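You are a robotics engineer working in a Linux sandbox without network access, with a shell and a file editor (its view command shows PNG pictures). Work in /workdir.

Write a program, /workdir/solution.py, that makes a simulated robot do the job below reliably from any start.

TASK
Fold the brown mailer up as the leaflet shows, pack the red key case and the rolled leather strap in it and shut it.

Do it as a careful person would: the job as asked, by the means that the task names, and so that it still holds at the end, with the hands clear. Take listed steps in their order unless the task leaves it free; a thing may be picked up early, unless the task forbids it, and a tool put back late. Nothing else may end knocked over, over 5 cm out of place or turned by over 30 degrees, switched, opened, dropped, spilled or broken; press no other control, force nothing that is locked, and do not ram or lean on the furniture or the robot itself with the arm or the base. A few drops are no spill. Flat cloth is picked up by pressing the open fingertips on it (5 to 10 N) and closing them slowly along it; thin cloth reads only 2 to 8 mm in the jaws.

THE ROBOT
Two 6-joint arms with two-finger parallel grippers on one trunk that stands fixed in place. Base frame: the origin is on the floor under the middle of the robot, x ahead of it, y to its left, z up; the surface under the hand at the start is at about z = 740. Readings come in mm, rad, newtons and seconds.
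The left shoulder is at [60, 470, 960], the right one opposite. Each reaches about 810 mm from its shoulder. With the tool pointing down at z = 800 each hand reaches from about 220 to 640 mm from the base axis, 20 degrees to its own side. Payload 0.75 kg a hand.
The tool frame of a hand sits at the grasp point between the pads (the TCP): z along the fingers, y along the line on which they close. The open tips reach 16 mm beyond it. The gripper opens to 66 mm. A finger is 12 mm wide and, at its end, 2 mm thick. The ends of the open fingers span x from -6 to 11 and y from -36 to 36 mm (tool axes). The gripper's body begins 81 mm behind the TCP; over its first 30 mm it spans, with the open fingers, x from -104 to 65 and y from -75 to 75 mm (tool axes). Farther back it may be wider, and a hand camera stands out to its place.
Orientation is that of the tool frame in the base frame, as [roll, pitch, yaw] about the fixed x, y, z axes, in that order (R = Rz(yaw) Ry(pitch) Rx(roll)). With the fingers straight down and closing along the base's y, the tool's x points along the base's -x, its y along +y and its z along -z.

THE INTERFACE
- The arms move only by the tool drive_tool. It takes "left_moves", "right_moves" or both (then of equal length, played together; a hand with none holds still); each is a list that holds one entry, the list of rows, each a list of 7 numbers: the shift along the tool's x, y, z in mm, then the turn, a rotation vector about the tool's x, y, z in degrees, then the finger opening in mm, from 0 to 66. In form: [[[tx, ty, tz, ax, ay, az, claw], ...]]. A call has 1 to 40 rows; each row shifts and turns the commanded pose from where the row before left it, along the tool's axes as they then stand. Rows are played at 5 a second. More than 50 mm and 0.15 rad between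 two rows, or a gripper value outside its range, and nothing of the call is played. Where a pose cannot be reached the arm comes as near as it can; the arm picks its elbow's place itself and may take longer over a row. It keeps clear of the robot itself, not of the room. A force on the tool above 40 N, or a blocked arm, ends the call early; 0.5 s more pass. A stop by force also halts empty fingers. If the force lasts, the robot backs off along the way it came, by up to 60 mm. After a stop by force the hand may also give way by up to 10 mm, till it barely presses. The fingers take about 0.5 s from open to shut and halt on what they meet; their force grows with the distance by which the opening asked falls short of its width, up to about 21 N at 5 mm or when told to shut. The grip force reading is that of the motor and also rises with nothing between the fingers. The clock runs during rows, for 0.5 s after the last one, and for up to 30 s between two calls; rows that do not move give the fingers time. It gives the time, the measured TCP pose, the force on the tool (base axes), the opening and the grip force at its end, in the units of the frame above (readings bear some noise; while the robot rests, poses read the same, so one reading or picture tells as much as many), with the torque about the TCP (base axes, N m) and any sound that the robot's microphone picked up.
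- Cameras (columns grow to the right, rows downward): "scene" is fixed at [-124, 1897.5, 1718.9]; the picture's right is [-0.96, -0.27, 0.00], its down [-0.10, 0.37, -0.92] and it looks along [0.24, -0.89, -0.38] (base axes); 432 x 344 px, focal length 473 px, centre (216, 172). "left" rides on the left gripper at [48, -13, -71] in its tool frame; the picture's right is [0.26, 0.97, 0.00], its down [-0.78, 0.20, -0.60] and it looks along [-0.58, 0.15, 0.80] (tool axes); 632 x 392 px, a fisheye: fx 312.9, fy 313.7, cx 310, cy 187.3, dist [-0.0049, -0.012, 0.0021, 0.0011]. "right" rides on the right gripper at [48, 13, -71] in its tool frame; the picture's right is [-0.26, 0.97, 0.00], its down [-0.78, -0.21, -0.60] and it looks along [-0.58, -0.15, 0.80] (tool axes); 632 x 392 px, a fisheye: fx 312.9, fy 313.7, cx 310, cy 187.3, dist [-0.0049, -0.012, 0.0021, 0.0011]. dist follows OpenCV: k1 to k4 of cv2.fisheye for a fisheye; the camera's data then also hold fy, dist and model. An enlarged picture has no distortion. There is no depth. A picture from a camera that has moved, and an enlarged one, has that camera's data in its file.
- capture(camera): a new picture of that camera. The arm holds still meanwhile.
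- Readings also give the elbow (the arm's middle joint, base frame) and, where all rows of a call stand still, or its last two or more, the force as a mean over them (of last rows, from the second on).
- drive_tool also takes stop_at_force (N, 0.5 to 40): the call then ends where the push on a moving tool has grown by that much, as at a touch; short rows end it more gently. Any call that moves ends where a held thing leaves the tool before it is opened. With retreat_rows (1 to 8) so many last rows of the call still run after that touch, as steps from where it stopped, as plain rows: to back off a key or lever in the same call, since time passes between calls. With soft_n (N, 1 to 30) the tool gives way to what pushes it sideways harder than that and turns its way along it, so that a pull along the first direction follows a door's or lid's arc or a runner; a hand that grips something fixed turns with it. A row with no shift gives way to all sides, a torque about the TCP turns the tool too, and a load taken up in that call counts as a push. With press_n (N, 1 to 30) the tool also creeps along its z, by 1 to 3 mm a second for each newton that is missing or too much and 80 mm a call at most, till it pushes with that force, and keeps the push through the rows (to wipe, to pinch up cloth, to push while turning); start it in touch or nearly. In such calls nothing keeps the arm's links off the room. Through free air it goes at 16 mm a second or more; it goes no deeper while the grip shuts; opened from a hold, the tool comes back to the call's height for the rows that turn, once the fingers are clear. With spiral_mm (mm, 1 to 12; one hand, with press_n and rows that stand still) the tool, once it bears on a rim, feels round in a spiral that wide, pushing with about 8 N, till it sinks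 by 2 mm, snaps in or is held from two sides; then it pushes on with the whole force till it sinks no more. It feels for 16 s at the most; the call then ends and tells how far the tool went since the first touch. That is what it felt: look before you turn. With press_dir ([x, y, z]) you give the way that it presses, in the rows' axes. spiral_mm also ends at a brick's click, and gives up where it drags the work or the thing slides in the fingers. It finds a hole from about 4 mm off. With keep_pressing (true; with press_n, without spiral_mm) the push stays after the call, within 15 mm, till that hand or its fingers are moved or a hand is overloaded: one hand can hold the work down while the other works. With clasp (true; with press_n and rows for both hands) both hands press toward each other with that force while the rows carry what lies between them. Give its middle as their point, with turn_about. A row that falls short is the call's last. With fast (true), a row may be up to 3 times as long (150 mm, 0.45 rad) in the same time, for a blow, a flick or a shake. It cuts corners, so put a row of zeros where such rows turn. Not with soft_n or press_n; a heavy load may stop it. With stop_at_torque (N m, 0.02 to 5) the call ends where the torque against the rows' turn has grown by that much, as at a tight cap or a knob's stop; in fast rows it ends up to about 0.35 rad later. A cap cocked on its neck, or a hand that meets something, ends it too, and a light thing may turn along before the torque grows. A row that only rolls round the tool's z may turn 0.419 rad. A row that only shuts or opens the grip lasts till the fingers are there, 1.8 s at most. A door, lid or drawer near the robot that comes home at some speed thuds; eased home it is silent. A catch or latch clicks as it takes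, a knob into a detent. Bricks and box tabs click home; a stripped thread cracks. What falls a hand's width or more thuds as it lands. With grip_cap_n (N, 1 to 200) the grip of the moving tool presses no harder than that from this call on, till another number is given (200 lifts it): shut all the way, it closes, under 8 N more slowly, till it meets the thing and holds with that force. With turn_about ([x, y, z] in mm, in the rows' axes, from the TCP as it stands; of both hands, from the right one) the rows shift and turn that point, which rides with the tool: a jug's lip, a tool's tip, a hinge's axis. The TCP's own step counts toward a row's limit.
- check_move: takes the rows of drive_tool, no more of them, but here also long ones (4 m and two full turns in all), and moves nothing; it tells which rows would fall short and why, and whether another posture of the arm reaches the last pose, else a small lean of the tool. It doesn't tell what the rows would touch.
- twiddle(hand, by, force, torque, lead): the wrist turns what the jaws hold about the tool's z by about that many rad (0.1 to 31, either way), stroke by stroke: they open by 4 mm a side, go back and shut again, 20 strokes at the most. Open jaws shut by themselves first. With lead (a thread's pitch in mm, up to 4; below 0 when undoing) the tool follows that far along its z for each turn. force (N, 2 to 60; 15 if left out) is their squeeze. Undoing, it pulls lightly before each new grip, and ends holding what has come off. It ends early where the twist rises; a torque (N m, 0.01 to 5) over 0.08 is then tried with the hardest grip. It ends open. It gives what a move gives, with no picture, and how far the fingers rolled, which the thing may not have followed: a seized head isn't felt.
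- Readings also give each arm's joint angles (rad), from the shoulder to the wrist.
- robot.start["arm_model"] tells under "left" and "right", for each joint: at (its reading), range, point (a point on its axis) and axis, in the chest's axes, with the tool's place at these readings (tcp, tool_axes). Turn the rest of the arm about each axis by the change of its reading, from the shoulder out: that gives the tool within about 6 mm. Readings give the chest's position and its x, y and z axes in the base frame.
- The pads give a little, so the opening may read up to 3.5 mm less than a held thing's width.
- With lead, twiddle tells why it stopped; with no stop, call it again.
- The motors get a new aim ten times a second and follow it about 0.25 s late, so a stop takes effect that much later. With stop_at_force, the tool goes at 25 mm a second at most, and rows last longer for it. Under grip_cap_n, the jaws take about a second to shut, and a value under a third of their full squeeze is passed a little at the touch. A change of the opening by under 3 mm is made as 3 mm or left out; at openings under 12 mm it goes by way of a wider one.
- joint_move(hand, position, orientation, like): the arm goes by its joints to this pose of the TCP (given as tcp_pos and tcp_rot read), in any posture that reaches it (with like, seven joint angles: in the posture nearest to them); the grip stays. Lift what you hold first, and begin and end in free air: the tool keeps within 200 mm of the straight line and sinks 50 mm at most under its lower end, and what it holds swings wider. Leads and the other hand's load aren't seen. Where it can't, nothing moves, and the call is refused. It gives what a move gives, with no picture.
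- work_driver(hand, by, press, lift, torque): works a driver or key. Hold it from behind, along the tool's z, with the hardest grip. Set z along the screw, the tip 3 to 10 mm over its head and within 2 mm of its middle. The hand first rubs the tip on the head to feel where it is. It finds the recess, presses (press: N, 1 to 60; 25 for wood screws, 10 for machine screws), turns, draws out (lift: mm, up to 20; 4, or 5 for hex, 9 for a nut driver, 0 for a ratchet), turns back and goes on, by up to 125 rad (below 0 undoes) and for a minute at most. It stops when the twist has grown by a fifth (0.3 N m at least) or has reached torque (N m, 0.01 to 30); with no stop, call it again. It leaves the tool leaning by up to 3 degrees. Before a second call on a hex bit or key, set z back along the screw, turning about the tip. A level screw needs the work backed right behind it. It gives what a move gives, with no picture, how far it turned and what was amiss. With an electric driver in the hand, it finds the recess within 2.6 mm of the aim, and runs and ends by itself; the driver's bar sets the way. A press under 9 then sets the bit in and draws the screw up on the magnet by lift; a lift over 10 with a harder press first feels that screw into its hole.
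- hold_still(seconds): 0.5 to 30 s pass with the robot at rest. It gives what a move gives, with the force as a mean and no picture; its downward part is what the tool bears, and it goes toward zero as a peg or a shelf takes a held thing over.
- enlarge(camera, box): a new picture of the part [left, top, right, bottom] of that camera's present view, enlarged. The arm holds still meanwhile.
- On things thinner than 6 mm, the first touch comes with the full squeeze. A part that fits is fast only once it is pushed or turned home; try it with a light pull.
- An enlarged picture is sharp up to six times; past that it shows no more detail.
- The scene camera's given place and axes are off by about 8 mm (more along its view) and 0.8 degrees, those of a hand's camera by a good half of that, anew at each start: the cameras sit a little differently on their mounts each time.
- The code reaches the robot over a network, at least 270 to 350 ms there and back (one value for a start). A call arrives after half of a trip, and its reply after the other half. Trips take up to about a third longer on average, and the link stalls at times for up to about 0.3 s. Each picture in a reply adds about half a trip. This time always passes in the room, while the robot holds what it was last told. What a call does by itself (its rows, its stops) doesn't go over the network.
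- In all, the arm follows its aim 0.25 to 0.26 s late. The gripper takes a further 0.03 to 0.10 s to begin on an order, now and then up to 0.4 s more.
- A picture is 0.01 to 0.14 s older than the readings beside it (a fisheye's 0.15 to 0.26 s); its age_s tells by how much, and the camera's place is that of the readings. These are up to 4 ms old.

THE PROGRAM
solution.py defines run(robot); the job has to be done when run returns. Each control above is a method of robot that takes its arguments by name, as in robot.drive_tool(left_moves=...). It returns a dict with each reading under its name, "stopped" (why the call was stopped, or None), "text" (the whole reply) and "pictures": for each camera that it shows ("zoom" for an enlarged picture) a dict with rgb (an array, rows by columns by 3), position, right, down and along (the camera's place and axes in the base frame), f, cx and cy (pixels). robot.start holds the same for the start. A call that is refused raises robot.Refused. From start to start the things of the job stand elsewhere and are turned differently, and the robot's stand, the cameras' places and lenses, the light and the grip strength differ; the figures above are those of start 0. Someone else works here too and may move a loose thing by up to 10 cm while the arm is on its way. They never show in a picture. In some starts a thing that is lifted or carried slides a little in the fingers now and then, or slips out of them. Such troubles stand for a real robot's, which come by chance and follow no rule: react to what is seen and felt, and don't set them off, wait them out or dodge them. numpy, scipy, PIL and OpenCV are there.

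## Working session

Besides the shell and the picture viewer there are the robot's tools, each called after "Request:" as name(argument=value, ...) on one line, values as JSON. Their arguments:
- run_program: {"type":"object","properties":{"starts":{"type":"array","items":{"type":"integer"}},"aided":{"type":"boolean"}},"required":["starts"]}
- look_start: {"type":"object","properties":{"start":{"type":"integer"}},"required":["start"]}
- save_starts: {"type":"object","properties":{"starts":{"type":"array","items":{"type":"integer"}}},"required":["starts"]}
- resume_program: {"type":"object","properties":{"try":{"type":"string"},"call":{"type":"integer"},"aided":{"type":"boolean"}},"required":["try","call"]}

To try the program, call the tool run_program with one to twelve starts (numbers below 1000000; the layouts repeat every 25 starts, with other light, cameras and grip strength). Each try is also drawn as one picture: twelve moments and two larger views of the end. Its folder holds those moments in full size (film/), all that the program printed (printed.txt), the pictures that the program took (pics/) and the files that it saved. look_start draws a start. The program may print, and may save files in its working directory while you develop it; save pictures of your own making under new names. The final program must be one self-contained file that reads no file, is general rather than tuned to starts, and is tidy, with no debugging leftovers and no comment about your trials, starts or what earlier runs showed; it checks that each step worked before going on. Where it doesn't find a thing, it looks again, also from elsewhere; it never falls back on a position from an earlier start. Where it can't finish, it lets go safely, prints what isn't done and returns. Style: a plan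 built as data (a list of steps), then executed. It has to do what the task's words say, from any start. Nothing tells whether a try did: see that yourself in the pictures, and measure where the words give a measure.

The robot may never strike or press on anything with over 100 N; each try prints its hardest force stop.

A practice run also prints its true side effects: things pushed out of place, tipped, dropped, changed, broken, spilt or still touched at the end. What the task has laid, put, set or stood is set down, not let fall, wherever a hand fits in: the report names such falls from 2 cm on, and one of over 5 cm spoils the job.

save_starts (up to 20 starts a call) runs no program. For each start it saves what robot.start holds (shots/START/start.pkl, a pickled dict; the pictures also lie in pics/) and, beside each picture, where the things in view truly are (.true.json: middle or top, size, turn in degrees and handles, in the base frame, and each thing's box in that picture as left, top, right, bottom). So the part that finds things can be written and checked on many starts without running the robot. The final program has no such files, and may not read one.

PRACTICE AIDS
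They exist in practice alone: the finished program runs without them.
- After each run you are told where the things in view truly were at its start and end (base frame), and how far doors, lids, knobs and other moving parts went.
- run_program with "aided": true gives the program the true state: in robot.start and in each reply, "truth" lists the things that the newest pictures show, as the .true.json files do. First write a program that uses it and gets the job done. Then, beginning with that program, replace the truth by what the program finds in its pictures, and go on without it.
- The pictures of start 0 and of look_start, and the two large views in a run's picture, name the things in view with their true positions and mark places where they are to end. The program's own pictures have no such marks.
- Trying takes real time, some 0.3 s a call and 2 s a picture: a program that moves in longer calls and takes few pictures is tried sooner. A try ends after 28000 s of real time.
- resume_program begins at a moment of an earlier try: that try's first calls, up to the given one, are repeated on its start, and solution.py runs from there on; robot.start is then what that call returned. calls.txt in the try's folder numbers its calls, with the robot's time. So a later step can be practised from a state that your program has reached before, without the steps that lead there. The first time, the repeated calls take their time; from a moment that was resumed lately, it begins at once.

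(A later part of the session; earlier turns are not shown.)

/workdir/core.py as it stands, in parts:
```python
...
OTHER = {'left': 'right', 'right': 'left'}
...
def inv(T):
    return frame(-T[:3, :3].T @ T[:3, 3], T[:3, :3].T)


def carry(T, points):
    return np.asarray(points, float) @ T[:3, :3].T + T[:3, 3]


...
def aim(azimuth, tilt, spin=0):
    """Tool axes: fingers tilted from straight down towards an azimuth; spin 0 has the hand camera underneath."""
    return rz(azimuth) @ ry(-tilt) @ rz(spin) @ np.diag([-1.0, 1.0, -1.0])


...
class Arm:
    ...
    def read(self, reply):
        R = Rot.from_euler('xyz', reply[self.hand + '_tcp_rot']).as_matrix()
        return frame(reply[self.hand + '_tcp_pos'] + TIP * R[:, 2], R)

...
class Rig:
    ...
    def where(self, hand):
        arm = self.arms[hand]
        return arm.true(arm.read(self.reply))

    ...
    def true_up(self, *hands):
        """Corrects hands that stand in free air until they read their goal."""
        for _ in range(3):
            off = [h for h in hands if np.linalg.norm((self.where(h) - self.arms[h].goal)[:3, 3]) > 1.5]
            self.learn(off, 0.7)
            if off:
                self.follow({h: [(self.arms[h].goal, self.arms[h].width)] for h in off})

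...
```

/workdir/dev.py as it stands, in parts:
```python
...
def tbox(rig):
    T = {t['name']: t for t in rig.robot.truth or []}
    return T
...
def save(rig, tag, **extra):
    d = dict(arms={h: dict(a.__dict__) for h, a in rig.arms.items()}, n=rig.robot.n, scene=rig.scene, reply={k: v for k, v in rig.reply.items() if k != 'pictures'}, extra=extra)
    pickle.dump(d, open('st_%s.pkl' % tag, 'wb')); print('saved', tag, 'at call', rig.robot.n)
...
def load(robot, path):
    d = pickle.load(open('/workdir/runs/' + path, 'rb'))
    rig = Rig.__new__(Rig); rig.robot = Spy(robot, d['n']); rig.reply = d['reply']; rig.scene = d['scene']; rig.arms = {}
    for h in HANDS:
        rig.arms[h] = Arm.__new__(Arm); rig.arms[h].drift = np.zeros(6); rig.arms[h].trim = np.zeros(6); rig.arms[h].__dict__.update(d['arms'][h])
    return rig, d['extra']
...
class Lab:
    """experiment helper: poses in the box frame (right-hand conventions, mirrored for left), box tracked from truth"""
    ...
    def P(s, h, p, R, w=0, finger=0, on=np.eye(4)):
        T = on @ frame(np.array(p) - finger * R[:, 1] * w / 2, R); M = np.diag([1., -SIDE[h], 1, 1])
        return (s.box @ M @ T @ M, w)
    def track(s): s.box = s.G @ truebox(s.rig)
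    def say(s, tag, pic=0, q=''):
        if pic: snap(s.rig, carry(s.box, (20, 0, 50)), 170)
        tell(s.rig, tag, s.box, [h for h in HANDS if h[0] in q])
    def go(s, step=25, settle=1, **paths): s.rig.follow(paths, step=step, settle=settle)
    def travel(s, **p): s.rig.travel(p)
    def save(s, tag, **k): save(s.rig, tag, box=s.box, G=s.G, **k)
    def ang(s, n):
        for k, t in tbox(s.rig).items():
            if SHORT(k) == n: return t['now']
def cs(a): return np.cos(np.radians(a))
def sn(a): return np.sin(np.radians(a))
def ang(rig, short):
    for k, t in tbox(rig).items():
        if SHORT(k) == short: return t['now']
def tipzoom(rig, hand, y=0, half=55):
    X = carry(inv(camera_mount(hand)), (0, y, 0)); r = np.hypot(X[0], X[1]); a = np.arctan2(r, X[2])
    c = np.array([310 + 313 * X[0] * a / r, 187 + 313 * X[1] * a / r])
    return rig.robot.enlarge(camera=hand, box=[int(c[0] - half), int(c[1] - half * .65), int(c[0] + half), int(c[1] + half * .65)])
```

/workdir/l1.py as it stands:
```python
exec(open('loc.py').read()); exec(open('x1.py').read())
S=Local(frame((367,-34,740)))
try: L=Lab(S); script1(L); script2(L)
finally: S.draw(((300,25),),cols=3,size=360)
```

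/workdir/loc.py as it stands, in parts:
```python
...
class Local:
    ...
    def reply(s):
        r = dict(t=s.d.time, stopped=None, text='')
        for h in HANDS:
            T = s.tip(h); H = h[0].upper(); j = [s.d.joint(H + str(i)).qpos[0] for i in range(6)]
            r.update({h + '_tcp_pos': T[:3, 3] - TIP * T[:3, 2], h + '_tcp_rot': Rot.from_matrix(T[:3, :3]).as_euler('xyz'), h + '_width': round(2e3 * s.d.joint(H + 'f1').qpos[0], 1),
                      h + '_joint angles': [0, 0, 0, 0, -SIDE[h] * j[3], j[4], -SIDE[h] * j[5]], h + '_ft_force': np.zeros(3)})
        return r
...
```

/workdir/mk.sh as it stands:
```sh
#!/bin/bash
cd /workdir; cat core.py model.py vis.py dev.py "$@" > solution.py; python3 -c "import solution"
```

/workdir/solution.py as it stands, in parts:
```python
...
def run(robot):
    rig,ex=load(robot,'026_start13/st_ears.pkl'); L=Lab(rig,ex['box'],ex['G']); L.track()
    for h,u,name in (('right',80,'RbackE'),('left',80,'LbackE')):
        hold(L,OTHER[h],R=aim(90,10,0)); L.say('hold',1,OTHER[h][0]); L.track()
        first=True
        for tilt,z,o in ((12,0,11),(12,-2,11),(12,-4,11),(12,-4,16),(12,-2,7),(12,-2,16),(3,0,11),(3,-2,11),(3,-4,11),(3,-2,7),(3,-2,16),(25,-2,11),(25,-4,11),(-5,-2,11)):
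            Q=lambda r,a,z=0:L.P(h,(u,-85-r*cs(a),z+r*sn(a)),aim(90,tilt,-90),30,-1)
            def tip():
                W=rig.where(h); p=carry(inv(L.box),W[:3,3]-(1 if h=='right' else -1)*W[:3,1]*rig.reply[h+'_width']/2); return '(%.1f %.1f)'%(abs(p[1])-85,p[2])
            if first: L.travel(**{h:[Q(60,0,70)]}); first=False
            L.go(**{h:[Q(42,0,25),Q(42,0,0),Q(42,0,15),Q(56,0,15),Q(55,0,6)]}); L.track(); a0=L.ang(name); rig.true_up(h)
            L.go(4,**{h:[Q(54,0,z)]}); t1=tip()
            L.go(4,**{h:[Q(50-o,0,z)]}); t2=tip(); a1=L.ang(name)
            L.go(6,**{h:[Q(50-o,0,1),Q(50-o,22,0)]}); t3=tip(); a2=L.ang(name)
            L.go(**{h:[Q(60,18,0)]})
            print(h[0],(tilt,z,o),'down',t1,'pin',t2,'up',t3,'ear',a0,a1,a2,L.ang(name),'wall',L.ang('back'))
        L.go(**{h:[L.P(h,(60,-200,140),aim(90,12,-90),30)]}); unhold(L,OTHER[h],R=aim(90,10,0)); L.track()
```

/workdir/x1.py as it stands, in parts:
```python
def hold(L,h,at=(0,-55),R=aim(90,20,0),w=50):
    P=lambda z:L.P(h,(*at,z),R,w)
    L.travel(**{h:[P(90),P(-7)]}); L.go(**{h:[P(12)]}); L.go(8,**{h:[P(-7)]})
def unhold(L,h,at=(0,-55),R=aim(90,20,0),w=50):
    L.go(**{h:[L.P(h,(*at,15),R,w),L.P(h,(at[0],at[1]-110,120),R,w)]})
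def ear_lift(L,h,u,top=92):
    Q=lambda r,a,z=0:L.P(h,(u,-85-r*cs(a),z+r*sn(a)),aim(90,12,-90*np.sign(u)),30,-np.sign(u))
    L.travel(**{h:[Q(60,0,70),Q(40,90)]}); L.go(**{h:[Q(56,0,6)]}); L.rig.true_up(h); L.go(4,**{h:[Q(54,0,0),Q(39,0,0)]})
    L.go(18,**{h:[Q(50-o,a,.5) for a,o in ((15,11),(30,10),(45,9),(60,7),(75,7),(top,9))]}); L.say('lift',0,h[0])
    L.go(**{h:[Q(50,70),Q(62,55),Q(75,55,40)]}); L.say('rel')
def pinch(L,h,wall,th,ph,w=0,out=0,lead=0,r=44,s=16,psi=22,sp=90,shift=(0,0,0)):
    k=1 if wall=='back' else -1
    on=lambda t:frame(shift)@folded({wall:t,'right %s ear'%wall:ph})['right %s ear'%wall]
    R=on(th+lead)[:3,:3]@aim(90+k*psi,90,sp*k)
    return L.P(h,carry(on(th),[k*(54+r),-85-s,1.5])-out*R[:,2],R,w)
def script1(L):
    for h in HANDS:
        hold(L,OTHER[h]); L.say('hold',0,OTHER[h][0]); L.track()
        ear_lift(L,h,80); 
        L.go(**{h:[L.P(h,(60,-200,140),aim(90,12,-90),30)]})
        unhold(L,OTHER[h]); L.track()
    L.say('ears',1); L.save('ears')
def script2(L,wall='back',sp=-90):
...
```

Request:
resume_program(try="026_start13", call=66, aided=true)

```text
start 13: the program crashed; ended at 416 s after 163 calls; force stops 0; side effects: order box is still touched; order box left back ear is still touched; picture: runs/027_start13/film.png
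truly, at the start (base frame, mm): brown mailer middle [320.0, -93.0, 741.0], turned -85.0 degrees; red key case middle [383.0, -435.0, 748.0], turned 19.0 degrees; brown mailer inside top [324.0, -93.0, 743.0], turned -85.0 degrees; rolled leather strap middle [370.0, 283.0, 751.0], turned -90.0 degrees; brown mailer right inner wall middle [337.0, -281.0, 741.0], turned to 0.0 degrees (shut 90.0, open 0.0); brown mailer right wall top middle [334.0, -247.0, 741.0], turned to 0.0 degrees (shut 90.0, open 0.0); brown mailer right outer wall middle [331.0, -213.0, 741.0], turned to -0.0 degrees (shut 90.0, open 0.0); brown mailer right back ear middle [414.0, -193.0, 741.0], turned to 0.0 degrees (shut 90.0, open 0.0); brown mailer left back ear middle [393.0, 23.0, 741.0], turned to 0.0 degrees (shut 90.0, open 0.0); brown mailer left outer wall middle [308.0, 26.0, 741.0], turned to -0.0 degrees (shut 90.0, open 0.0); brown mailer left wall top middle [305.0, 61.0, 741.0], turned to 0.0 degrees (shut 90.0, open 0.0); brown mailer right front ear middle [246.0, -209.0, 741.0], turned to -0.0 degrees (shut 90.0, open 0.0); brown mailer left inner wall middle [302.0, 95.0, 741.0], turned to 0.0 degrees (shut 90.0, open 0.0); brown mailer left lid wing middle [479.0, 23.0, 741.0], turned to 0.0 degrees (shut 90.0, open 0.0); brown mailer back wall middle [405.0, -85.0, 741.0], turned to -0.0 degrees (shut 90.0, open 0.0); brown mailer left front ear middle [226.0, 7.0, 741.0], turned to -0.0 degrees (shut 90.0, open 0.0)
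truly, at the end (base frame, mm): brown mailer middle [423.0, -40.0, 741.0], turned -95.0 degrees; red key case middle [383.0, -435.0, 748.0], turned 19.0 degrees; brown mailer inside top [427.0, -40.0, 743.0], turned -95.0 degrees; rolled leather strap middle [370.0, 283.0, 751.0], turned -90.0 degrees; brown mailer left back ear middle [516.0, 61.0, 742.0], turned to -0.0 degrees (shut 90.0, open 0.0); brown mailer right outer wall middle [413.0, -159.0, 742.0], turned to 0.0 degrees (shut 90.0, open 0.0); brown mailer left outer wall middle [433.0, 80.0, 742.0], turned to 0.1 degrees (shut 90.0, open 0.0); brown mailer left wall top middle [436.0, 114.0, 742.0], turned to 0.0 degrees (shut 90.0, open 0.0); brown mailer left lid wing middle [600.0, 45.0, 742.0], turned to 0.2 degrees (shut 90.0, open 0.0); brown mailer right front ear middle [330.0, -141.0, 742.0], turned to 0.0 degrees (shut 90.0, open 0.0); brown mailer front wall middle [338.0, -33.0, 742.0], turned to 0.1 degrees (shut 90.0, open 0.0); brown mailer right wall top middle [410.0, -194.0, 742.0], turned to -0.0 degrees (shut 90.0, open 0.0); brown mailer left inner wall middle [439.0, 149.0, 742.0], turned to 0.0 degrees (shut 90.0, open 0.0); brown mailer right back ear middle [497.0, -155.0, 744.0], turned to 5.0 degrees (shut 90.0, open 0.0); brown mailer back wall middle [508.0, -47.0, 742.0], turned to -0.0 degrees (shut 90.0, open 0.0); brown mailer right inner wall middle [407.0, -228.0, 742.0], turned to -0.0 degrees (shut 90.0, open 0.0)
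truly, parts that move: brown mailer right inner wall turns from 90 (shut) to 0 (open) degrees: 0 at the start, 0 to 0 on the way, -0 at the end; brown mailer right wall top turns from 90 (shut) to 0 (open) degrees: 0 at the start, 0 to 0 on the way, -0 at the end; brown mailer right outer wall turns from 90 (shut) to 0 (open) degrees: -0 at the start, -0 to 0.2 on the way, 0 at the end; brown mailer right back ear turns from 90 (shut) to 0 (open) degrees: 0 at the start, -0.1 to 21.5 on the way, 5 at the end; brown mailer left back ear turns from 90 (shut) to 0 (open) degrees: 0 at the start, 0 to 19.1 on the way, -0 at the end; brown mailer left outer wall turns from 90 (shut) to 0 (open) degrees: -0 at the start, -0 to 0.3 on the way, 0.1 at the end; brown mailer left wall top turns from 90 (shut) to 0 (open) degrees: 0 at the start, 0 to 0 on the way, 0 at the end; brown mailer right front ear turns from 90 (shut) to 0 (open) degrees: -0 at the start, -0 to -0 on the way, 0 at the end
 (46.2 12.9) ear 6.2 -0.0 13.5 7.2 wall -0.0
r (3, -2, 7) down (53.1 1.0) pin (48.6 1.1) up (47.0 14.5) ear 4.6 -0.0 16.1 7.0 wall -0.0
r (3, -2, 16) down (53.6 0.9) pin (46.0 1.2) up (45.3 10.8) ear 4.7 -0.0 11.3 7.5 wall -0.0
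r (25, -2, 11) down (54.8 0.5) pin (48.3 0.4) up (44.2 11.5) ear 5.9 5.9 18.8 6.5 wall -0.0
r (25, -4, 11) down (54.8 0.7) pin (49.2 0.4) up (44.3 13.2) ear 6.5 6.5 21.5 6.4 wall -0.0
r (-5, -2, 11) down (52.5 5.3) pin (49.3 5.1) up (36.2 12.6) ear 4.5 -0.1 4.8 4.8 wall -0.0
[168 310s] hold box [398.0, -34.0, 741.0] 10.0 t0 LbackE=4 RbackE=5 | r tip [ -2.2 -55.    4.3] err [-2.2  0.  11.3] F [-11.2  -9.5  22.7] w 50.0
l (12, 0, 11) down (54.6 0.1) pin (47.2 0.2) up (44.9 11.0) ear 4.6 4.5 16.8 5.8 wall -0.0
l (12, -2, 11) down (54.0 -0.0) pin (47.1 0.2) up (45.5 9.2) ear 3.8 3.8 14.2 5.9 wall -0.0
l (12, -4, 11) down (52.2 0.1) pin (45.1 0.2) up (43.3 11.9) ear 3.9 3.9 17.4 5.3 wall -0.0
l (12, -4, 16) down (53.2 0.1) pin (43.7 0.2) up (42.2 10.4) ear 5.3 5.3 17.3 5.9 wall -0.0
l (12, -2, 7) down (53.4 0.0) pin (47.4 0.0) up (45.5 12.8) ear 4.8 5.0 19.1 5.2 wall -0.0
l (12, -2, 16) down (54.8 0.0) pin (45.9 -0.1) up (44.2 9.1) ear 4.8 4.8 14.8 6.0 wall -0.0
l (3, 0, 11) down (52.8 0.9) pin (47.8 1.1) up (35.2 12.2) ear 4.0 -0.0 6.7 6.7 wall -0.0
l (3, -2, 11) down (53.1 1.0) pin (47.8 1.1) up (34.2 14.4) ear 4.0 -0.0 7.0 7.0 wall -0.0
l (3, -4, 11) down (51.5 0.8) pin (46.9 0.8) up (34.1 15.2) ear 3.9 -0.0 6.6 6.6 wall -0.0
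Traceback (most recent call last):
  File "solution.py", line 639, in run
    L.go(4,**{h:[Q(50-o,0,z)]}); t2=tip(); a1=L.ang(name)
    ~~~~^^^^^^^^^^^^^^^^^^^^^^^
  File "solution.py", line 580, in go
    def go(s, step=25, settle=1, **paths): s.rig.follow(paths, step=step, settle=settle)
                                           ~~~~~~~~~~~~^^^^^^^^^^^^^^^^^^^^^^^^^^^^^^^^^
  File "solution.py", line 225, in follow
    self.play({h: s[1:] for h, s in stops.items()}, settle)
    ~~~~~~~~~^^^^^^^^^^^^^^^^^^^^^^^^^^^^^^^^^^^^^^^^^^^^^^
  File "solution.py", line 241, in play
    raise Trouble('the %s hand cannot reach %s, joints %s' % (h, self.arms[h].place(joints)[:3, 3].round(), joints.round()))
<run_path>.Trouble: the left hand cannot reach [511.  61. 741.], joints [-41.  80.  11.  -4.  76. -39.]
```

```bash
cd /workdir; cat runs/027_start13/printed.txt | head -12
```

```text
[70 144s] hold box [383.0, -38.0, 741.0] 1.0 t0 LbackE=4 | l tip [ 1.5 53.2  5. ] err [ 1.5 -1.8 12. ] F [-7.1 10.2 15.9] w 50.4
r (12, 0, 11) down (53.7 0.5) pin (46.7 0.0) up (44.7 11.7) ear 5.2 5.2 18.8 6.3 wall -0.0
r (12, -2, 11) down (54.1 -0.3) pin (47.9 -0.0) up (45.9 11.6) ear 4.5 4.5 17.9 6.3 wall -0.0
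r (12, -4, 11) down (53.6 0.0) pin (48.4 0.0) up (46.0 13.6) ear 4.5 4.4 20.2 6.0 wall -0.0
r (12, -4, 16) down (53.8 0.0) pin (46.3 -0.2) up (44.0 10.5) ear 6.0 5.8 18.2 6.5 wall -0.0
r (12, -2, 7) down (54.5 -0.0) pin (48.0 0.2) up (45.3 13.6) ear 6.1 6.1 21.0 6.2 wall -0.0
r (12, -2, 16) down (55.6 -0.1) pin (46.8 -0.1) up (44.5 9.5) ear 6.2 6.1 17.0 6.7 wall -0.0
r (3, 0, 11) down (54.7 0.7) pin (47.7 1.0) up (46.9 9.7) ear 4.6 -0.0 10.1 7.7 wall -0.0
r (3, -2, 11) down (54.4 1.0) pin (49.0 1.2) up (47.4 12.7) ear 4.7 -0.0 13.4 7.1 wall -0.0
r (3, -4, 11) down (52.7 0.9) pin (47.8 1.2) up (46.2 12.9) ear 6.2 -0.0 13.5 7.2 wall -0.0
r (3, -2, 7) down (53.1 1.0) pin (48.6 1.1) up (47.0 14.5) ear 4.6 -0.0 16.1 7.0 wall -0.0
r (3, -2, 16) down (53.6 0.9) pin (46.0 1.2) up (45.3 10.8) ear 4.7 -0.0 11.3 7.5 wall -0.0
```

```bash
cd /workdir
python3 - <<'E'
s=open('x1.py').read()
a=s.index('def ear_lift('); b=s.index('def pinch(')
s=s[:a]+'''def ear_lift(L,h,u,top=92):
    Q=lambda r,a,z=0:L.P(h,(u,-85-r*cs(a),z+r*sn(a)),aim(90,12,-90*np.sign(u)),30,-np.sign(u))
    L.travel(**{h:[Q(60,0,70),Q(40,90)]}); L.go(**{h:[Q(56,0,6)]}); L.rig.true_up(h); L.go(4,**{h:[Q(54,0,-2),Q(41,0,-2)]})
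    L.go(6,**{h:[Q(41,0,1),Q(42,18),Q(58,14)]}); L.say('flick')
    L.go(6,**{h:[Q(56,0,0)]}); L.go(4,**{h:[Q(43,0,0)]})
    L.go(12,**{h:[Q(50-o,a,.5) for a,o in ((15,7),(30,7),(45,7),(60,7),(75,7),(top,9))]}); L.say('lift',0,h[0])
    L.go(**{h:[Q(50,70),Q(62,55),Q(75,55,40)]}); L.say('rel')
'''+s[b:]
s=s.replace("R=aim(90,20,0)","R=aim(90,10,0)")
open('x1.py','w').write(s)
E
cat > r1.py <<'E'
def run(robot):
    rig,ex=load(robot,'017_start13/st_drag.pkl'); L=Lab(rig,ex['box'],ex['G']); L.track()
    try: script1(L); script2(L)
    except Trouble as e: print('TROUBLE',e); L.say('trouble',1,'lr')
E
./mk.sh x1.py r1.py
```

```text
(no output)
```

Request:
resume_program(try="017_start13", call=42, aided=true)

```text
start 13: the program ran to its end; ended at 189 s after 49 calls; force stops 0; side effects: none; picture: runs/028_start13/film.png
truly, at the start (base frame, mm): brown mailer middle [320.0, -93.0, 741.0], turned -85.0 degrees; red key case middle [383.0, -435.0, 748.0], turned 19.0 degrees; brown mailer inside top [324.0, -93.0, 743.0], turned -85.0 degrees; rolled leather strap middle [370.0, 283.0, 751.0], turned -90.0 degrees; brown mailer right inner wall middle [337.0, -281.0, 741.0], turned to 0.0 degrees (shut 90.0, open 0.0); brown mailer right wall top middle [334.0, -247.0, 741.0], turned to 0.0 degrees (shut 90.0, open 0.0); brown mailer right outer wall middle [331.0, -213.0, 741.0], turned to -0.0 degrees (shut 90.0, open 0.0); brown mailer right back ear middle [414.0, -193.0, 741.0], turned to 0.0 degrees (shut 90.0, open 0.0); brown mailer left back ear middle [393.0, 23.0, 741.0], turned to 0.0 degrees (shut 90.0, open 0.0); brown mailer left outer wall middle [308.0, 26.0, 741.0], turned to -0.0 degrees (shut 90.0, open 0.0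); brown mailer left wall top middle [305.0, 61.0, 741.0], turned to 0.0 degrees (shut 90.0, open 0.0); brown mailer right front ear middle [246.0, -209.0, 741.0], turned to -0.0 degrees (shut 90.0, open 0.0); brown mailer left inner wall middle [302.0, 95.0, 741.0], turned to 0.0 degrees (shut 90.0, open 0.0); brown mailer left lid wing middle [479.0, 23.0, 741.0], turned to 0.0 degrees (shut 90.0, open 0.0); brown mailer back wall middle [405.0, -85.0, 741.0], turned to -0.0 degrees (shut 90.0, open 0.0); brown mailer left front ear middle [226.0, 7.0, 741.0], turned to -0.0 degrees (shut 90.0, open 0.0)
truly, at the end (base frame, mm): brown mailer middle [375.0, -35.0, 742.0], turned -88.0 degrees; red key case middle [383.0, -435.0, 748.0], turned 19.0 degrees; brown mailer inside top [379.0, -34.0, 743.0], turned -88.0 degrees; rolled leather strap middle [370.0, 283.0, 751.0], turned -90.0 degrees; brown mailer left inner wall middle [370.0, 155.0, 742.0], turned to 0.0 degrees (shut 90.0, open 0.0); brown mailer left wall top middle [371.0, 120.0, 742.0], turned to 0.0 degrees (shut 90.0, open 0.0); brown mailer right inner wall middle [381.0, -224.0, 742.0], turned to -0.0 degrees (shut 90.0, open 0.0); brown mailer right wall top middle [380.0, -189.0, 742.0], turned to -0.0 degrees (shut 90.0, open 0.0); brown mailer right back ear middle [462.0, -141.0, 742.0], turned to -0.0 degrees (shut 90.0, open 0.0); brown mailer left outer wall middle [372.0, 85.0, 742.0], turned to 0.0 degrees (shut 90.0, open 0.0); brown mailer left back ear middle [457.0, 76.0, 742.0], turned to 0.9 degrees (shut 90.0, open 0.0); brown mailer right outer wall middle [379.0, -154.0, 742.0], turned to 0.0 degrees (shut 90.0, open 0.0); brown mailer right lid wing middle [548.0, -130.0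, 742.0], turned to 0.2 degrees (shut 90.0, open 0.0); brown mailer left lid wing middle [542.0, 70.0, 742.0], turned to 0.1 degrees (shut 90.0, open 0.0); brown mailer left front ear middle [289.0, 72.0, 742.0], turned to 0.0 degrees (shut 90.0, open 0.0); brown mailer right front ear middle [294.0, -145.0, 742.0], turned to 0.0 degrees (shut 90.0, open 0.0)
truly, parts that move: brown mailer right inner wall turns from 90 (shut) to 0 (open) degrees: 0 at the start, 0 to 0 on the way, -0 at the end; brown mailer right wall top turns from 90 (shut) to 0 (open) degrees: 0 at the start, 0 to 0 on the way, -0 at the end; brown mailer right outer wall turns from 90 (shut) to 0 (open) degrees: -0 at the start, -0 to 0.1 on the way, 0 at the end; brown mailer right back ear turns from 90 (shut) to 0 (open) degrees: 0 at the start, 0 to 0.3 on the way, -0 at the end; brown mailer left back ear turns from 90 (shut) to 0 (open) degrees: 0 at the start, 0 to 0.9 on the way, 0.9 at the end; brown mailer left outer wall turns from 90 (shut) to 0 (open) degrees: -0 at the start, -0 to 0.2 on the way, 0 at the end; brown mailer left wall top turns from 90 (shut) to 0 (open) degrees: 0 at the start, 0 to 0 on the way, 0 at the end; brown mailer right front ear turns from 90 (shut) to 0 (open) degrees: -0 at the start, -0 to -0 on the way, 0 at the end
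  4.8 -52.9   4.4] err [ 4.8  2.1 11.4] F [ -7.4 -10.   23.8] w 50.0
[51 104s] flick box [371.0, -32.0, 741.0] 0.0 t0 
[54 110s] lift box [371.0, -32.0, 741.0] 0.0 t0 LbackE=1 | l tip [79.  68.4 47.4] err [-1.  -0.5  2.8] F [-9.1  9.5  1.2] w 30.0
[55 112s] rel box [371.0, -32.0, 741.0] 0.0 t0 LbackE=1
[60 125s] hold box [373.0, -35.0, 741.0] 0.0 t0 LbackE=1 | l tip [ 1.4 50.6  5. ] err [ 1.4 -4.4 12. ] F [-2.5  4.7 15.3] w 50.4
[65 138s] flick box [374.0, -35.0, 741.0] 1.0 t0 LbackE=1
[68 144s] lift box [376.0, -35.0, 741.0] 2.0 t0 LbackE=1 | r tip [ 81.1 -69.1  44.5] err [ 1.1 -0.3 -0.1] F [-8.9 -7.7  1.9] w 30.0
[69 146s] rel box [376.0, -35.0, 741.0] 2.0 t0 LbackE=1
[72 150s] ears box [375.0, -35.0, 742.0] 2.0 t0 LbackE=1
saved ears at call 72
[79 165s] in box [375.0, -35.0, 742.0] 2.0 t0 LbackE=1 | l tip [97.6 96.  13.9] err [-0.4 -0.5  1.2] F [-7.8  6.1  4.2] w 22.0 | r tip [ 98.8 -97.6  12.5] err [ 0.8 -1.1 -0.2] F [-8.  -3.6  5. ] w 22.0
[80 167s] pinch box [375.0, -35.0, 742.0] 2.0 t0 LbackE=1 | l tip [95.2 96.5 18. ] err [-0.9  0.  -0.7] F [ 7.1 -3.9 -6.2] w 0.0 | r tip [ 96.6 -97.   18.4] err [ 0.5 -0.5 -0.2] F [11.5  3.6 -6.4] w 0.0
saved pinch at call 80
[81 170s] th45 box [375.0, -35.0, 742.0] 2.0 t0 LbackE=1 | l tip [77.2 98.8 37.1] err [-2.   0.1 -1.4] F [ 8.8 -5.1 -6.9] w 0.0 | r tip [  79.6 -100.3   36. ] err [ 0.4 -1.6 -2.5] F [ 9.1  2.7 -7.6] w 0.0
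[83 173s] th90 box [375.0, -35.0, 742.0] 2.0 t0 LbackE=1 | l tip [ 51.4 100.4  45.6] err [-2.6 -0.6  0.1] F [-6.5  3.3  3.8] w 0.0 | r tip [  54.5 -101.1   43.9] err [ 0.5 -0.1 -1.6] F [-6.  -1.2  4.5] w 0.0
[84 176s] th120 box [375.0, -35.0, 742.0] 2.0 t0 LbackE=1 | l tip [34.7 99.6 41.6] err [-2.4 -0.2 -1. ] F [ 1.2  0.2 -6.1] w 0.0 | r tip [  37.3 -100.5   40.5] err [ 0.1 -0.7 -2.1] F [ 6.6  2.4 -8.1] w 0.0
[85 178s] th150 box [375.0, -35.0, 742.0] 2.0 t0 LbackE=1 | l tip [18.6 99.  30.7] err [-2.  1. -1.] F [ 7.5 -4.7 -7.3] w 0.0 | r tip [  20.9 -100.3   30.3] err [ 0.3 -2.3 -1.3] F [ 7.2  3.1 -7.3] w 0.0
[87 180s] th170 box [375.0, -35.0, 742.0] 2.0 t0 LbackE=1 | l tip [10.5 98.3 18. ] err [-2.   1.4 -1.7] F [ 4.4 -4.6 -6. ] w 0.0 | r tip [  12.  -100.6   16.5] err [-0.5 -3.7 -3.2] F [ 6.1  3.3 -7.3] w 0.0
[88 185s] back box [375.0, -35.0, 742.0] 2.0 t0 LbackE=1 | l tip [ 53.7 102.   43.4] err [-3.   1.1 -2. ] F [ 6.9 -4.1 -8.5] w 0.0 | r tip [  56.3 -102.1   42.9] err [-0.4 -1.2 -2.5] F [ 7.4  2.  -7.7] w 0.0
[91 189s] off box [375.0, -35.0, 742.0] 2.0 t0 LbackE=1
saved back at call 91
```

```bash
cd /workdir; cat > r1.py <<'E'
def run(robot):
    rig,ex=load(robot,'028_start13/st_ears.pkl'); L=Lab(rig,ex['box'],ex['G']); L.track()
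    for h,u,name in (('right',80,'RbackE'),):
        hold(L,OTHER[h],at=(10,-55),R=aim(90,5,0)); L.say('hold',1,OTHER[h][0]); L.track(); L.save('hold')
        first=True
        for tilt,z,o,dz in ((12,0,8,1),(12,-2,8,1),(6,0,8,1),(6,-2,8,1),(4,0,8,1),(4,-2,8,1),(6,-1,4,1),(6,-1,13,1),(6,-1,8,3),(12,-1,8,3),(20,-1,8,1),(30,-1,8,1)):
            Q=lambda r,a,z=0:L.P(h,(u,-85-r*cs(a),z+r*sn(a)),aim(90,tilt,-90),64,-1)
            def tip():
                W=rig.where(h); p=carry(inv(L.box),W[:3,3]-(1 if h=='right' else -1)*W[:3,1]*rig.reply[h+'_width']/2); return '%.1f,%.1f:%.1f'%(abs(p[1])-85,p[2],L.ang(name))
            if first: L.travel(**{h:[Q(60,0,70)]}); first=False
            if L.ang(name)>.2: L.go(**{h:[Q(42,0,25),Q(42,0,-1)]})
            L.go(**{h:[Q(42,0,15),Q(56,0,15),Q(55,0,5)]}); L.track(); rig.true_up(h)
            L.go(4,**{h:[Q(53,0,z)]}); out=[tip()]
            L.go(4,**{h:[Q(50-o,0,z)]}); out+=[tip(),'|']
            if (tilt,z) in ((12,0),(6,0)): tipzoom(rig,h,-32,30)
            for k in range(1,7):
                L.go(6,settle=0,**{h:[Q(50-o,0,k*dz)]}); out.append(tip())
                if float(out[-1].split(',')[0])<45: break
            L.go(**{h:[Q(60,0,k*dz+1)]})
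            print((tilt,z,o),' '.join(out),'rest',L.ang(name))
E
./mk.sh x1.py r1.py
```

```text
(no output)
```

Request:
resume_program(try="028_start13", call=72, aided=true)

```text
start 13: the program ran to its end; ended at 359 s after 158 calls; force stops 0; side effects: order box is still touched; picture: runs/029_start13/film.png
truly, at the start (base frame, mm): brown mailer middle [320.0, -93.0, 741.0], turned -85.0 degrees; red key case middle [383.0, -435.0, 748.0], turned 19.0 degrees; brown mailer inside top [324.0, -93.0, 743.0], turned -85.0 degrees; rolled leather strap middle [370.0, 283.0, 751.0], turned -90.0 degrees; brown mailer right inner wall middle [337.0, -281.0, 741.0], turned to 0.0 degrees (shut 90.0, open 0.0); brown mailer right wall top middle [334.0, -247.0, 741.0], turned to 0.0 degrees (shut 90.0, open 0.0); brown mailer right outer wall middle [331.0, -213.0, 741.0], turned to -0.0 degrees (shut 90.0, open 0.0); brown mailer right back ear middle [414.0, -193.0, 741.0], turned to 0.0 degrees (shut 90.0, open 0.0); brown mailer left back ear middle [393.0, 23.0, 741.0], turned to 0.0 degrees (shut 90.0, open 0.0); brown mailer left outer wall middle [308.0, 26.0, 741.0], turned to -0.0 degrees (shut 90.0, open 0.0); brown mailer left wall top middle [305.0, 61.0, 741.0], turned to 0.0 degrees (shut 90.0, open 0.0); brown mailer right front ear middle [246.0, -209.0, 741.0], turned to -0.0 degrees (shut 90.0, open 0.0); brown mailer left inner wall middle [302.0, 95.0, 741.0], turned to 0.0 degrees (shut 90.0, open 0.0); brown mailer left lid wing middle [479.0, 23.0, 741.0], turned to 0.0 degrees (shut 90.0, open 0.0); brown mailer back wall middle [405.0, -85.0, 741.0], turned to -0.0 degrees (shut 90.0, open 0.0); brown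 mailer left front ear middle [226.0, 7.0, 741.0], turned to -0.0 degrees (shut 90.0, open 0.0)
truly, at the end (base frame, mm): brown mailer middle [388.0, -35.0, 741.0], turned -82.0 degrees; red key case middle [383.0, -435.0, 748.0], turned 19.0 degrees; brown mailer inside top [392.0, -35.0, 743.0], turned -82.0 degrees; rolled leather strap middle [370.0, 283.0, 751.0], turned -90.0 degrees; brown mailer right back ear middle [487.0, -131.0, 742.0], turned to 2.2 degrees (shut 90.0, open 0.0); brown mailer left outer wall middle [370.0, 83.0, 742.0], turned to 0.0 degrees (shut 90.0, open 0.0); brown mailer right outer wall middle [405.0, -154.0, 742.0], turned to -0.0 degrees (shut 90.0, open 0.0); brown mailer right wall top middle [410.0, -189.0, 742.0], turned to -0.0 degrees (shut 90.0, open 0.0); brown mailer left back ear middle [455.0, 84.0, 742.0], turned to 0.7 degrees (shut 90.0, open 0.0); brown mailer back wall middle [473.0, -23.0, 742.0], turned to 0.0 degrees (shut 90.0, open 0.0); brown mailer right lid wing middle [570.0, -110.0, 742.0], turned to 0.2 degrees (shut 90.0, open 0.0); brown mailer left wall top middle [365.0, 118.0, 742.0], turned to -0.0 degrees (shut 90.0, open 0.0); brown mailer right inner wall middle [415.0, -223.0, 742.0], turned to 0.0 degrees (shut 90.0, open 0.0); brown mailer front wall middle [304.0, -48.0, 742.0], turned to 0.1 degrees (shut 90.0, open 0.0); brown mailer left front ear middle [289.0, 60.0, 742.0], turned to 0.0 degrees (shut 90.0, open 0.0); brown mailer left inner wall middle [360.0, 152.0, 742.0], turned to -0.0 degrees (shut 90.0, open 0.0)
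truly, parts that move: brown mailer right inner wall turns from 90 (shut) to 0 (open) degrees: 0 at the start, 0 to 0 on the way, 0 at the end; brown mailer right wall top turns from 90 (shut) to 0 (open) degrees: 0 at the start, 0 to 0 on the way, -0 at the end; brown mailer right outer wall turns from 90 (shut) to 0 (open) degrees: -0 at the start, -0 to 0.2 on the way, -0 at the end; brown mailer right back ear turns from 90 (shut) to 0 (open) degrees: 0 at the start, -0.1 to 8.4 on the way, 2.2 at the end; brown mailer left back ear turns from 90 (shut) to 0 (open) degrees: 0 at the start, 0 to 0.9 on the way, 0.7 at the end; brown mailer left outer wall turns from 90 (shut) to 0 (open) degrees: -0 at the start, -0 to 0.2 on the way, 0 at the end; brown mailer left wall top turns from 90 (shut) to 0 (open) degrees: 0 at the start, 0 to 0 on the way, -0 at the end; brown mailer right front ear turns from 90 (shut) to 0 (open) degrees: -0 at the start, -0 to -0 on the way, 0 at the end
[76 156s] hold box [376.0, -36.0, 741.0] 2.0 t0 LbackE=1 | l tip [ 9.4 54.2  4.1] err [-0.6 -0.8 11.1] F [-6.6 10.4 14.9] w 50.4
saved hold at call 76
(12, 0, 8) 53.3,-0.1:0.1 50.0,0.4:0.1 | 50.0,1.0:0.6 49.9,1.5:1.4 49.8,1.8:1.8 49.7,2.1:2.3 49.6,2.6:2.8 49.8,3.1:3.4 rest 1.9
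(12, -2, 8) 53.7,0.0:-0.0 49.0,0.2:-0.0 | 48.9,0.4:0.1 48.8,0.9:0.5 48.7,1.3:1.0 48.8,1.6:1.5 48.8,2.1:2.1 48.4,3.6:3.6 rest 1.8
(6, 0, 8) 53.9,-0.1:-0.0 49.0,-0.3:0.0 | 48.5,0.9:0.7 48.3,2.2:2.5 48.3,2.7:3.0 48.2,3.2:3.5 48.2,3.6:3.9 48.3,3.9:4.4 rest 1.9
(6, -2, 8) 54.3,-0.3:-0.0 49.3,-0.3:-0.0 | 49.0,-0.0:0.1 48.9,0.5:0.5 48.9,0.9:1.0 48.9,1.3:1.5 49.0,2.3:2.4 48.8,3.1:3.4 rest 2.0
(4, 0, 8) 52.5,-0.0:-0.0 49.0,-0.0:0.0 | 48.8,2.0:2.3 48.5,2.9:3.4 48.3,4.0:4.6 48.2,4.5:5.1 48.4,4.9:5.5 48.3,5.4:6.0 rest 1.6
(4, -2, 8) 53.0,-0.1:-0.0 49.3,-0.2:0.0 | 49.3,0.2:0.3 49.4,0.6:1.0 49.2,2.2:2.5 49.3,2.7:3.3 49.1,3.5:3.9 49.1,4.0:4.5 rest 1.6
(6, -1, 4) 52.5,-0.2:-0.0 48.9,-0.1:-0.0 | 49.1,0.8:0.8 49.2,1.4:1.8 49.1,1.8:2.4 49.1,3.2:3.6 48.7,4.3:4.9 48.9,5.4:6.2 rest 1.8
(6, -1, 13) 53.3,0.1:-0.0 47.3,0.0:0.0 | 46.7,2.1:2.4 46.6,2.6:3.0 46.6,3.0:3.6 46.3,3.6:4.2 46.6,4.6:4.9 46.5,5.0:5.6 rest 1.5
(6, -1, 8) 53.6,-0.0:-0.0 48.5,-0.2:-0.0 | 48.4,0.1:0.1 48.5,3.4:3.8 48.5,6.1:6.3 43.2,9.6:1.9 rest 1.9
(12, -1, 8) 52.2,0.0:-0.0 48.4,0.3:0.1 | 48.2,1.9:2.2 48.1,4.4:4.9 47.6,7.6:8.4 47.4,9.9:4.0 42.2,14.8:1.1 rest 1.1
(20, -1, 8) 54.5,0.7:-0.0 49.4,0.5:-0.0 | 49.3,1.4:1.1 49.2,1.8:1.5 49.1,2.4:1.9 49.0,2.8:2.4 49.0,3.2:2.9 48.9,3.7:3.4 rest 2.1
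(30, -1, 8) 52.8,0.5:-0.0 48.5,0.9:0.0 | 48.4,1.2:0.1 48.2,1.6:0.6 48.2,1.9:1.0 48.3,2.3:1.4 48.3,2.7:1.9 48.5,3.4:3.1 rest 2.2
```

```bash
cd /workdir; cat > r1.py <<'E'
def run(robot):
    rig,ex=load(robot,'028_start13/st_ears.pkl'); L=Lab(rig,ex['box'],ex['G']); L.track()
    for h,u,name in (('right',80,'RbackE'),('right',-80,'RfrontE'),('left',80,'LbackE'),('left',-80,'LfrontE')):
        H=dict(at=(u,-50),R=aim(90,15,0 if u>0 else 0),w=36)
        hold(L,OTHER[h],**H); L.say('hold',1,OTHER[h][0]); L.track()
        first=True; f=-np.sign(u)
        for tilt,z,o,st in ((12,-1,15,8),(12,-1,12,8),(12,-1,19,8),(12,-1,15,15),(12,-1,15,4)):
            Q=lambda r,a,z=0:L.P(h,(u,-85-r*cs(a),z+r*sn(a)),aim(90,tilt,90*f),30,f)
            def tip():
                W=rig.where(h); p=carry(inv(L.box),W[:3,3]+f*(1 if h=='right' else -1)*W[:3,1]*rig.reply[h+'_width']/2); return '%.1f,%.1f:%.1f'%(abs(p[1])-85,p[2],L.ang(name))
            if first: L.travel(**{h:[Q(60,0,70)]}); first=False
            if L.ang(name)>.2: L.go(**{h:[Q(42,0,35),Q(42,0,-1)]})
            L.go(**{h:[Q(42,0,15),Q(56,0,15),Q(55,0,5)]}); L.track(); rig.true_up(h)
            L.go(4,**{h:[Q(54,0,z)]}); out=[tip()]
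            L.go(4,**{h:[Q(50-o,0,z)]}); out+=[tip(),'|']
            L.go(st,**{h:[Q(50-o,0,1),Q(50-o,15,1),Q(51-o,30,1)]}); out.append(tip())
            L.go(**{h:[Q(60,22)]})
            print((tilt,z,o,st),' '.join(out),'rest',L.ang(name),tbox(rig)['brown mailer']['centre'][:2])
        L.go(**{h:[L.P(h,(u,-200,140),aim(90,12,90*f),30)]}); unhold(L,OTHER[h],**H); L.track()
E
./mk.sh x1.py r1.py
```

```text
(no output)
```

Request:
resume_program(try="028_start13", call=72, aided=true)

```text
start 13: the program ran to its end; ended at 468 s after 177 calls; force stops 0; side effects: none; picture: runs/030_start13/film.png
truly, at the start (base frame, mm): brown mailer middle [320.0, -93.0, 741.0], turned -85.0 degrees; red key case middle [383.0, -435.0, 748.0], turned 19.0 degrees; brown mailer inside top [324.0, -93.0, 743.0], turned -85.0 degrees; rolled leather strap middle [370.0, 283.0, 751.0], turned -90.0 degrees; brown mailer right inner wall middle [337.0, -281.0, 741.0], turned to 0.0 degrees (shut 90.0, open 0.0); brown mailer right wall top middle [334.0, -247.0, 741.0], turned to 0.0 degrees (shut 90.0, open 0.0); brown mailer right outer wall middle [331.0, -213.0, 741.0], turned to -0.0 degrees (shut 90.0, open 0.0); brown mailer right back ear middle [414.0, -193.0, 741.0], turned to 0.0 degrees (shut 90.0, open 0.0); brown mailer left back ear middle [393.0, 23.0, 741.0], turned to 0.0 degrees (shut 90.0, open 0.0); brown mailer left outer wall middle [308.0, 26.0, 741.0], turned to -0.0 degrees (shut 90.0, open 0.0); brown mailer left wall top middle [305.0, 61.0, 741.0], turned to 0.0 degrees (shut 90.0, open 0.0); brown mailer right front ear middle [246.0, -209.0, 741.0], turned to -0.0 degrees (shut 90.0, open 0.0); brown mailer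 left inner wall middle [302.0, 95.0, 741.0], turned to 0.0 degrees (shut 90.0, open 0.0); brown mailer left lid wing middle [479.0, 23.0, 741.0], turned to 0.0 degrees (shut 90.0, open 0.0); brown mailer back wall middle [405.0, -85.0, 741.0], turned to -0.0 degrees (shut 90.0, open 0.0); brown mailer left front ear middle [226.0, 7.0, 741.0], turned to -0.0 degrees (shut 90.0, open 0.0)
truly, at the end (base frame, mm): brown mailer middle [436.0, -39.0, 742.0], turned -96.0 degrees; red key case middle [383.0, -435.0, 748.0], turned 19.0 degrees; brown mailer inside top [440.0, -40.0, 743.0], turned -96.0 degrees; rolled leather strap middle [370.0, 283.0, 751.0], turned -90.0 degrees; brown mailer right front ear middle [341.0, -139.0, 745.0], turned to 9.1 degrees (shut 90.0, open 0.0); brown mailer right wall top middle [420.0, -193.0, 742.0], turned to -0.0 degrees (shut 90.0, open 0.0); brown mailer right inner wall middle [416.0, -227.0, 742.0], turned to -0.0 degrees (shut 90.0, open 0.0); brown mailer right outer wall middle [423.0, -159.0, 742.0], turned to 0.0 degrees (shut 90.0, open 0.0); brown mailer left inner wall middle [455.0, 149.0, 742.0], turned to 0.0 degrees (shut 90.0, open 0.0); brown mailer left front ear middle [363.0, 77.0, 744.0], turned to 4.9 degrees (shut 90.0, open 0.0); brown mailer left wall top middle [452.0, 115.0, 742.0], turned to 0.5 degrees (shut 90.0, open 0.0); brown mailer left outer wall middle [448.0, 80.0, 742.0], turned to 0.1 degrees (shut 90.0, open 0.0); brown mailer front wall middle [351.0, -31.0, 741.0], turned to 0.0 degrees (shut 90.0, open 0.0); brown mailer right back ear middle [508.0, -156.0, 745.0], turned to 8.8 degrees (shut 90.0, open 0.0); brown mailer left back ear middle [530.0, 60.0, 743.0], turned to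 3.9 degrees (shut 90.0, open 0.0); brown mailer back wall middle [521.0, -48.0, 742.0], turned to -0.0 degrees (shut 90.0, open 0.0)
truly, parts that move: brown mailer right inner wall turns from 90 (shut) to 0 (open) degrees: 0 at the start, 0 to 0 on the way, -0 at the end; brown mailer right wall top turns from 90 (shut) to 0 (open) degrees: 0 at the start, 0 to 0 on the way, -0 at the end; brown mailer right outer wall turns from 90 (shut) to 0 (open) degrees: -0 at the start, -0 to 0.2 on the way, 0 at the end; brown mailer right back ear turns from 90 (shut) to 0 (open) degrees: 0 at the start, -0.1 to 27.7 on the way, 8.8 at the end; brown mailer left back ear turns from 90 (shut) to 0 (open) degrees: 0 at the start, -0.2 to 18.3 on the way, 3.9 at the end; brown mailer left outer wall turns from 90 (shut) to 0 (open) degrees: -0 at the start, -0 to 0.5 on the way, 0.1 at the end; brown mailer left wall top turns from 90 (shut) to 0 (open) degrees: 0 at the start, 0 to 0.8 on the way, 0.5 at the end; brown mailer right front ear turns from 90 (shut) to 0 (open) degrees: -0 at the start, -0.2 to 28.6 on the way, 9.1 at the end
[76 156s] hold box [378.0, -38.0, 742.0] 2.0 t0 LbackE=1 | l tip [80.3 45.2  5.1] err [ 0.3 -4.8 12.1] F [-5.4  6.5 11.5] w 36.4
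(12, -1, 15, 8) 52.4,0.4:0.2 48.4,0.2:0.2 | 46.4,16.0:18.6 rest 3.4 [381.0, -39.0]
(12, -1, 12, 8) 53.8,0.1:3.3 47.4,0.1:3.1 | 43.2,19.4:25.8 rest 7.2 [383.0, -40.0]
(12, -1, 19, 8) 55.2,-0.0:5.9 47.2,0.0:5.8 | 44.1,14.0:22.1 rest 7.5 [385.0, -41.0]
(12, -1, 15, 15) 52.7,-0.1:5.8 48.1,0.2:5.8 | 43.4,18.5:27.7 rest 8.7 [387.0, -42.0]
(12, -1, 15, 4) 52.7,-0.1:6.6 47.5,0.3:6.6 | 43.6,16.3:26.0 rest 8.8 [389.0, -42.0]
[120 230s] hold box [391.0, -47.0, 742.0] 8.0 t0 LbackE=1 RbackE=9 | l tip [-80.8  45.4   6.1] err [-0.8 -4.6 13.1] F [-3.6 11.8 18.4] w 36.0
(12, -1, 15, 8) 54.7,0.3:0.0 47.8,0.4:-0.0 | 45.5,16.2:18.5 rest 3.5 [394.0, -47.0]
(12, -1, 12, 8) 53.5,0.7:3.4 46.8,0.3:3.2 | 42.4,20.4:26.9 rest 7.9 [394.0, -46.0]
(12, -1, 19, 8) 53.5,0.1:6.2 45.1,0.3:5.9 | 41.0,17.0:25.7 rest 8.6 [396.0, -44.0]
(12, -1, 15, 15) 54.2,0.5:6.5 45.5,0.3:6.4 | 40.3,19.0:28.6 rest 9.5 [397.0, -42.0]
(12, -1, 15, 4) 54.9,0.2:6.8 45.8,0.3:6.8 | 41.5,16.4:26.0 rest 9.1 [397.0, -41.0]
[164 312s] hold box [401.0, -36.0, 742.0] 12.0 t0 LbackE=1 RbackE=9 | r tip [ 83.2 -46.2   4.9] err [ 3.2  3.8 11.9] F [-3.5 -3.2 13.6] w 36.0
(12, -1, 15, 8) 55.1,0.0:0.0 47.1,0.1:-0.0 | 45.4,13.6:15.3 rest 1.3 [405.0, -36.0]
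(12, -1, 12, 8) 55.5,0.2:1.5 48.3,0.1:1.4 | 46.9,12.6:15.4 rest 2.3 [408.0, -35.0]
(12, -1, 19, 8) 54.6,-0.1:2.4 45.7,0.1:2.2 | 44.5,8.8:12.1 rest 2.8 [413.0, -35.0]
(12, -1, 15, 15) 53.5,0.2:2.8 47.9,-0.0:2.7 | 46.0,13.2:17.6 rest 3.4 [416.0, -34.0]
(12, -1, 15, 4) 52.3,0.0:3.2 47.5,0.1:3.2 | 45.1,13.3:18.3 rest 3.9 [420.0, -32.0]
[211 394s] hold box [423.0, -28.0, 742.0] 1.0 t0 LbackE=4 RbackE=9 RfrontE=9 | r tip [-79.5 -48.6   5.3] err [ 0.5  1.4 12.3] F [ -9.7 -11.8  25.8] w 35.6
(12, -1, 15, 8) 54.5,0.9:-0.0 49.3,0.6:-0.1 | 49.1,8.9:9.4 rest -0.0 [426.0, -28.0]
(12, -1, 12, 8) 53.4,0.7:-0.0 49.1,0.6:0.0 | 48.0,13.7:14.8 rest 2.2 [428.0, -29.0]
(12, -1, 19, 8) 54.8,0.6:2.4 48.0,0.5:2.3 | 46.7,8.7:11.3 rest 2.4 [431.0, -33.0]
(12, -1, 15, 15) 54.5,0.9:2.4 48.4,0.5:2.4 | 46.9,10.8:13.9 rest 2.5 [433.0, -36.0]
(12, -1, 15, 4) 53.5,1.4:2.5 48.7,0.9:2.1 | 46.5,15.4:18.8 rest 4.9 [436.0, -39.0]
```

```bash
cd /workdir; cat runs/030_start13/printed.txt | head -4
```

```text
[76 156s] hold box [378.0, -38.0, 742.0] 2.0 t0 LbackE=1 | l tip [80.3 45.2  5.1] err [ 0.3 -4.8 12.1] F [-5.4  6.5 11.5] w 36.4
(12, -1, 15, 8) 52.4,0.4:0.2 48.4,0.2:0.2 | 46.4,16.0:18.6 rest 3.4 [381.0, -39.0]
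(12, -1, 12, 8) 53.8,0.1:3.3 47.4,0.1:3.1 | 43.2,19.4:25.8 rest 7.2 [383.0, -40.0]
(12, -1, 19, 8) 55.2,-0.0:5.9 47.2,0.0:5.8 | 44.1,14.0:22.1 rest 7.5 [385.0, -41.0]
```

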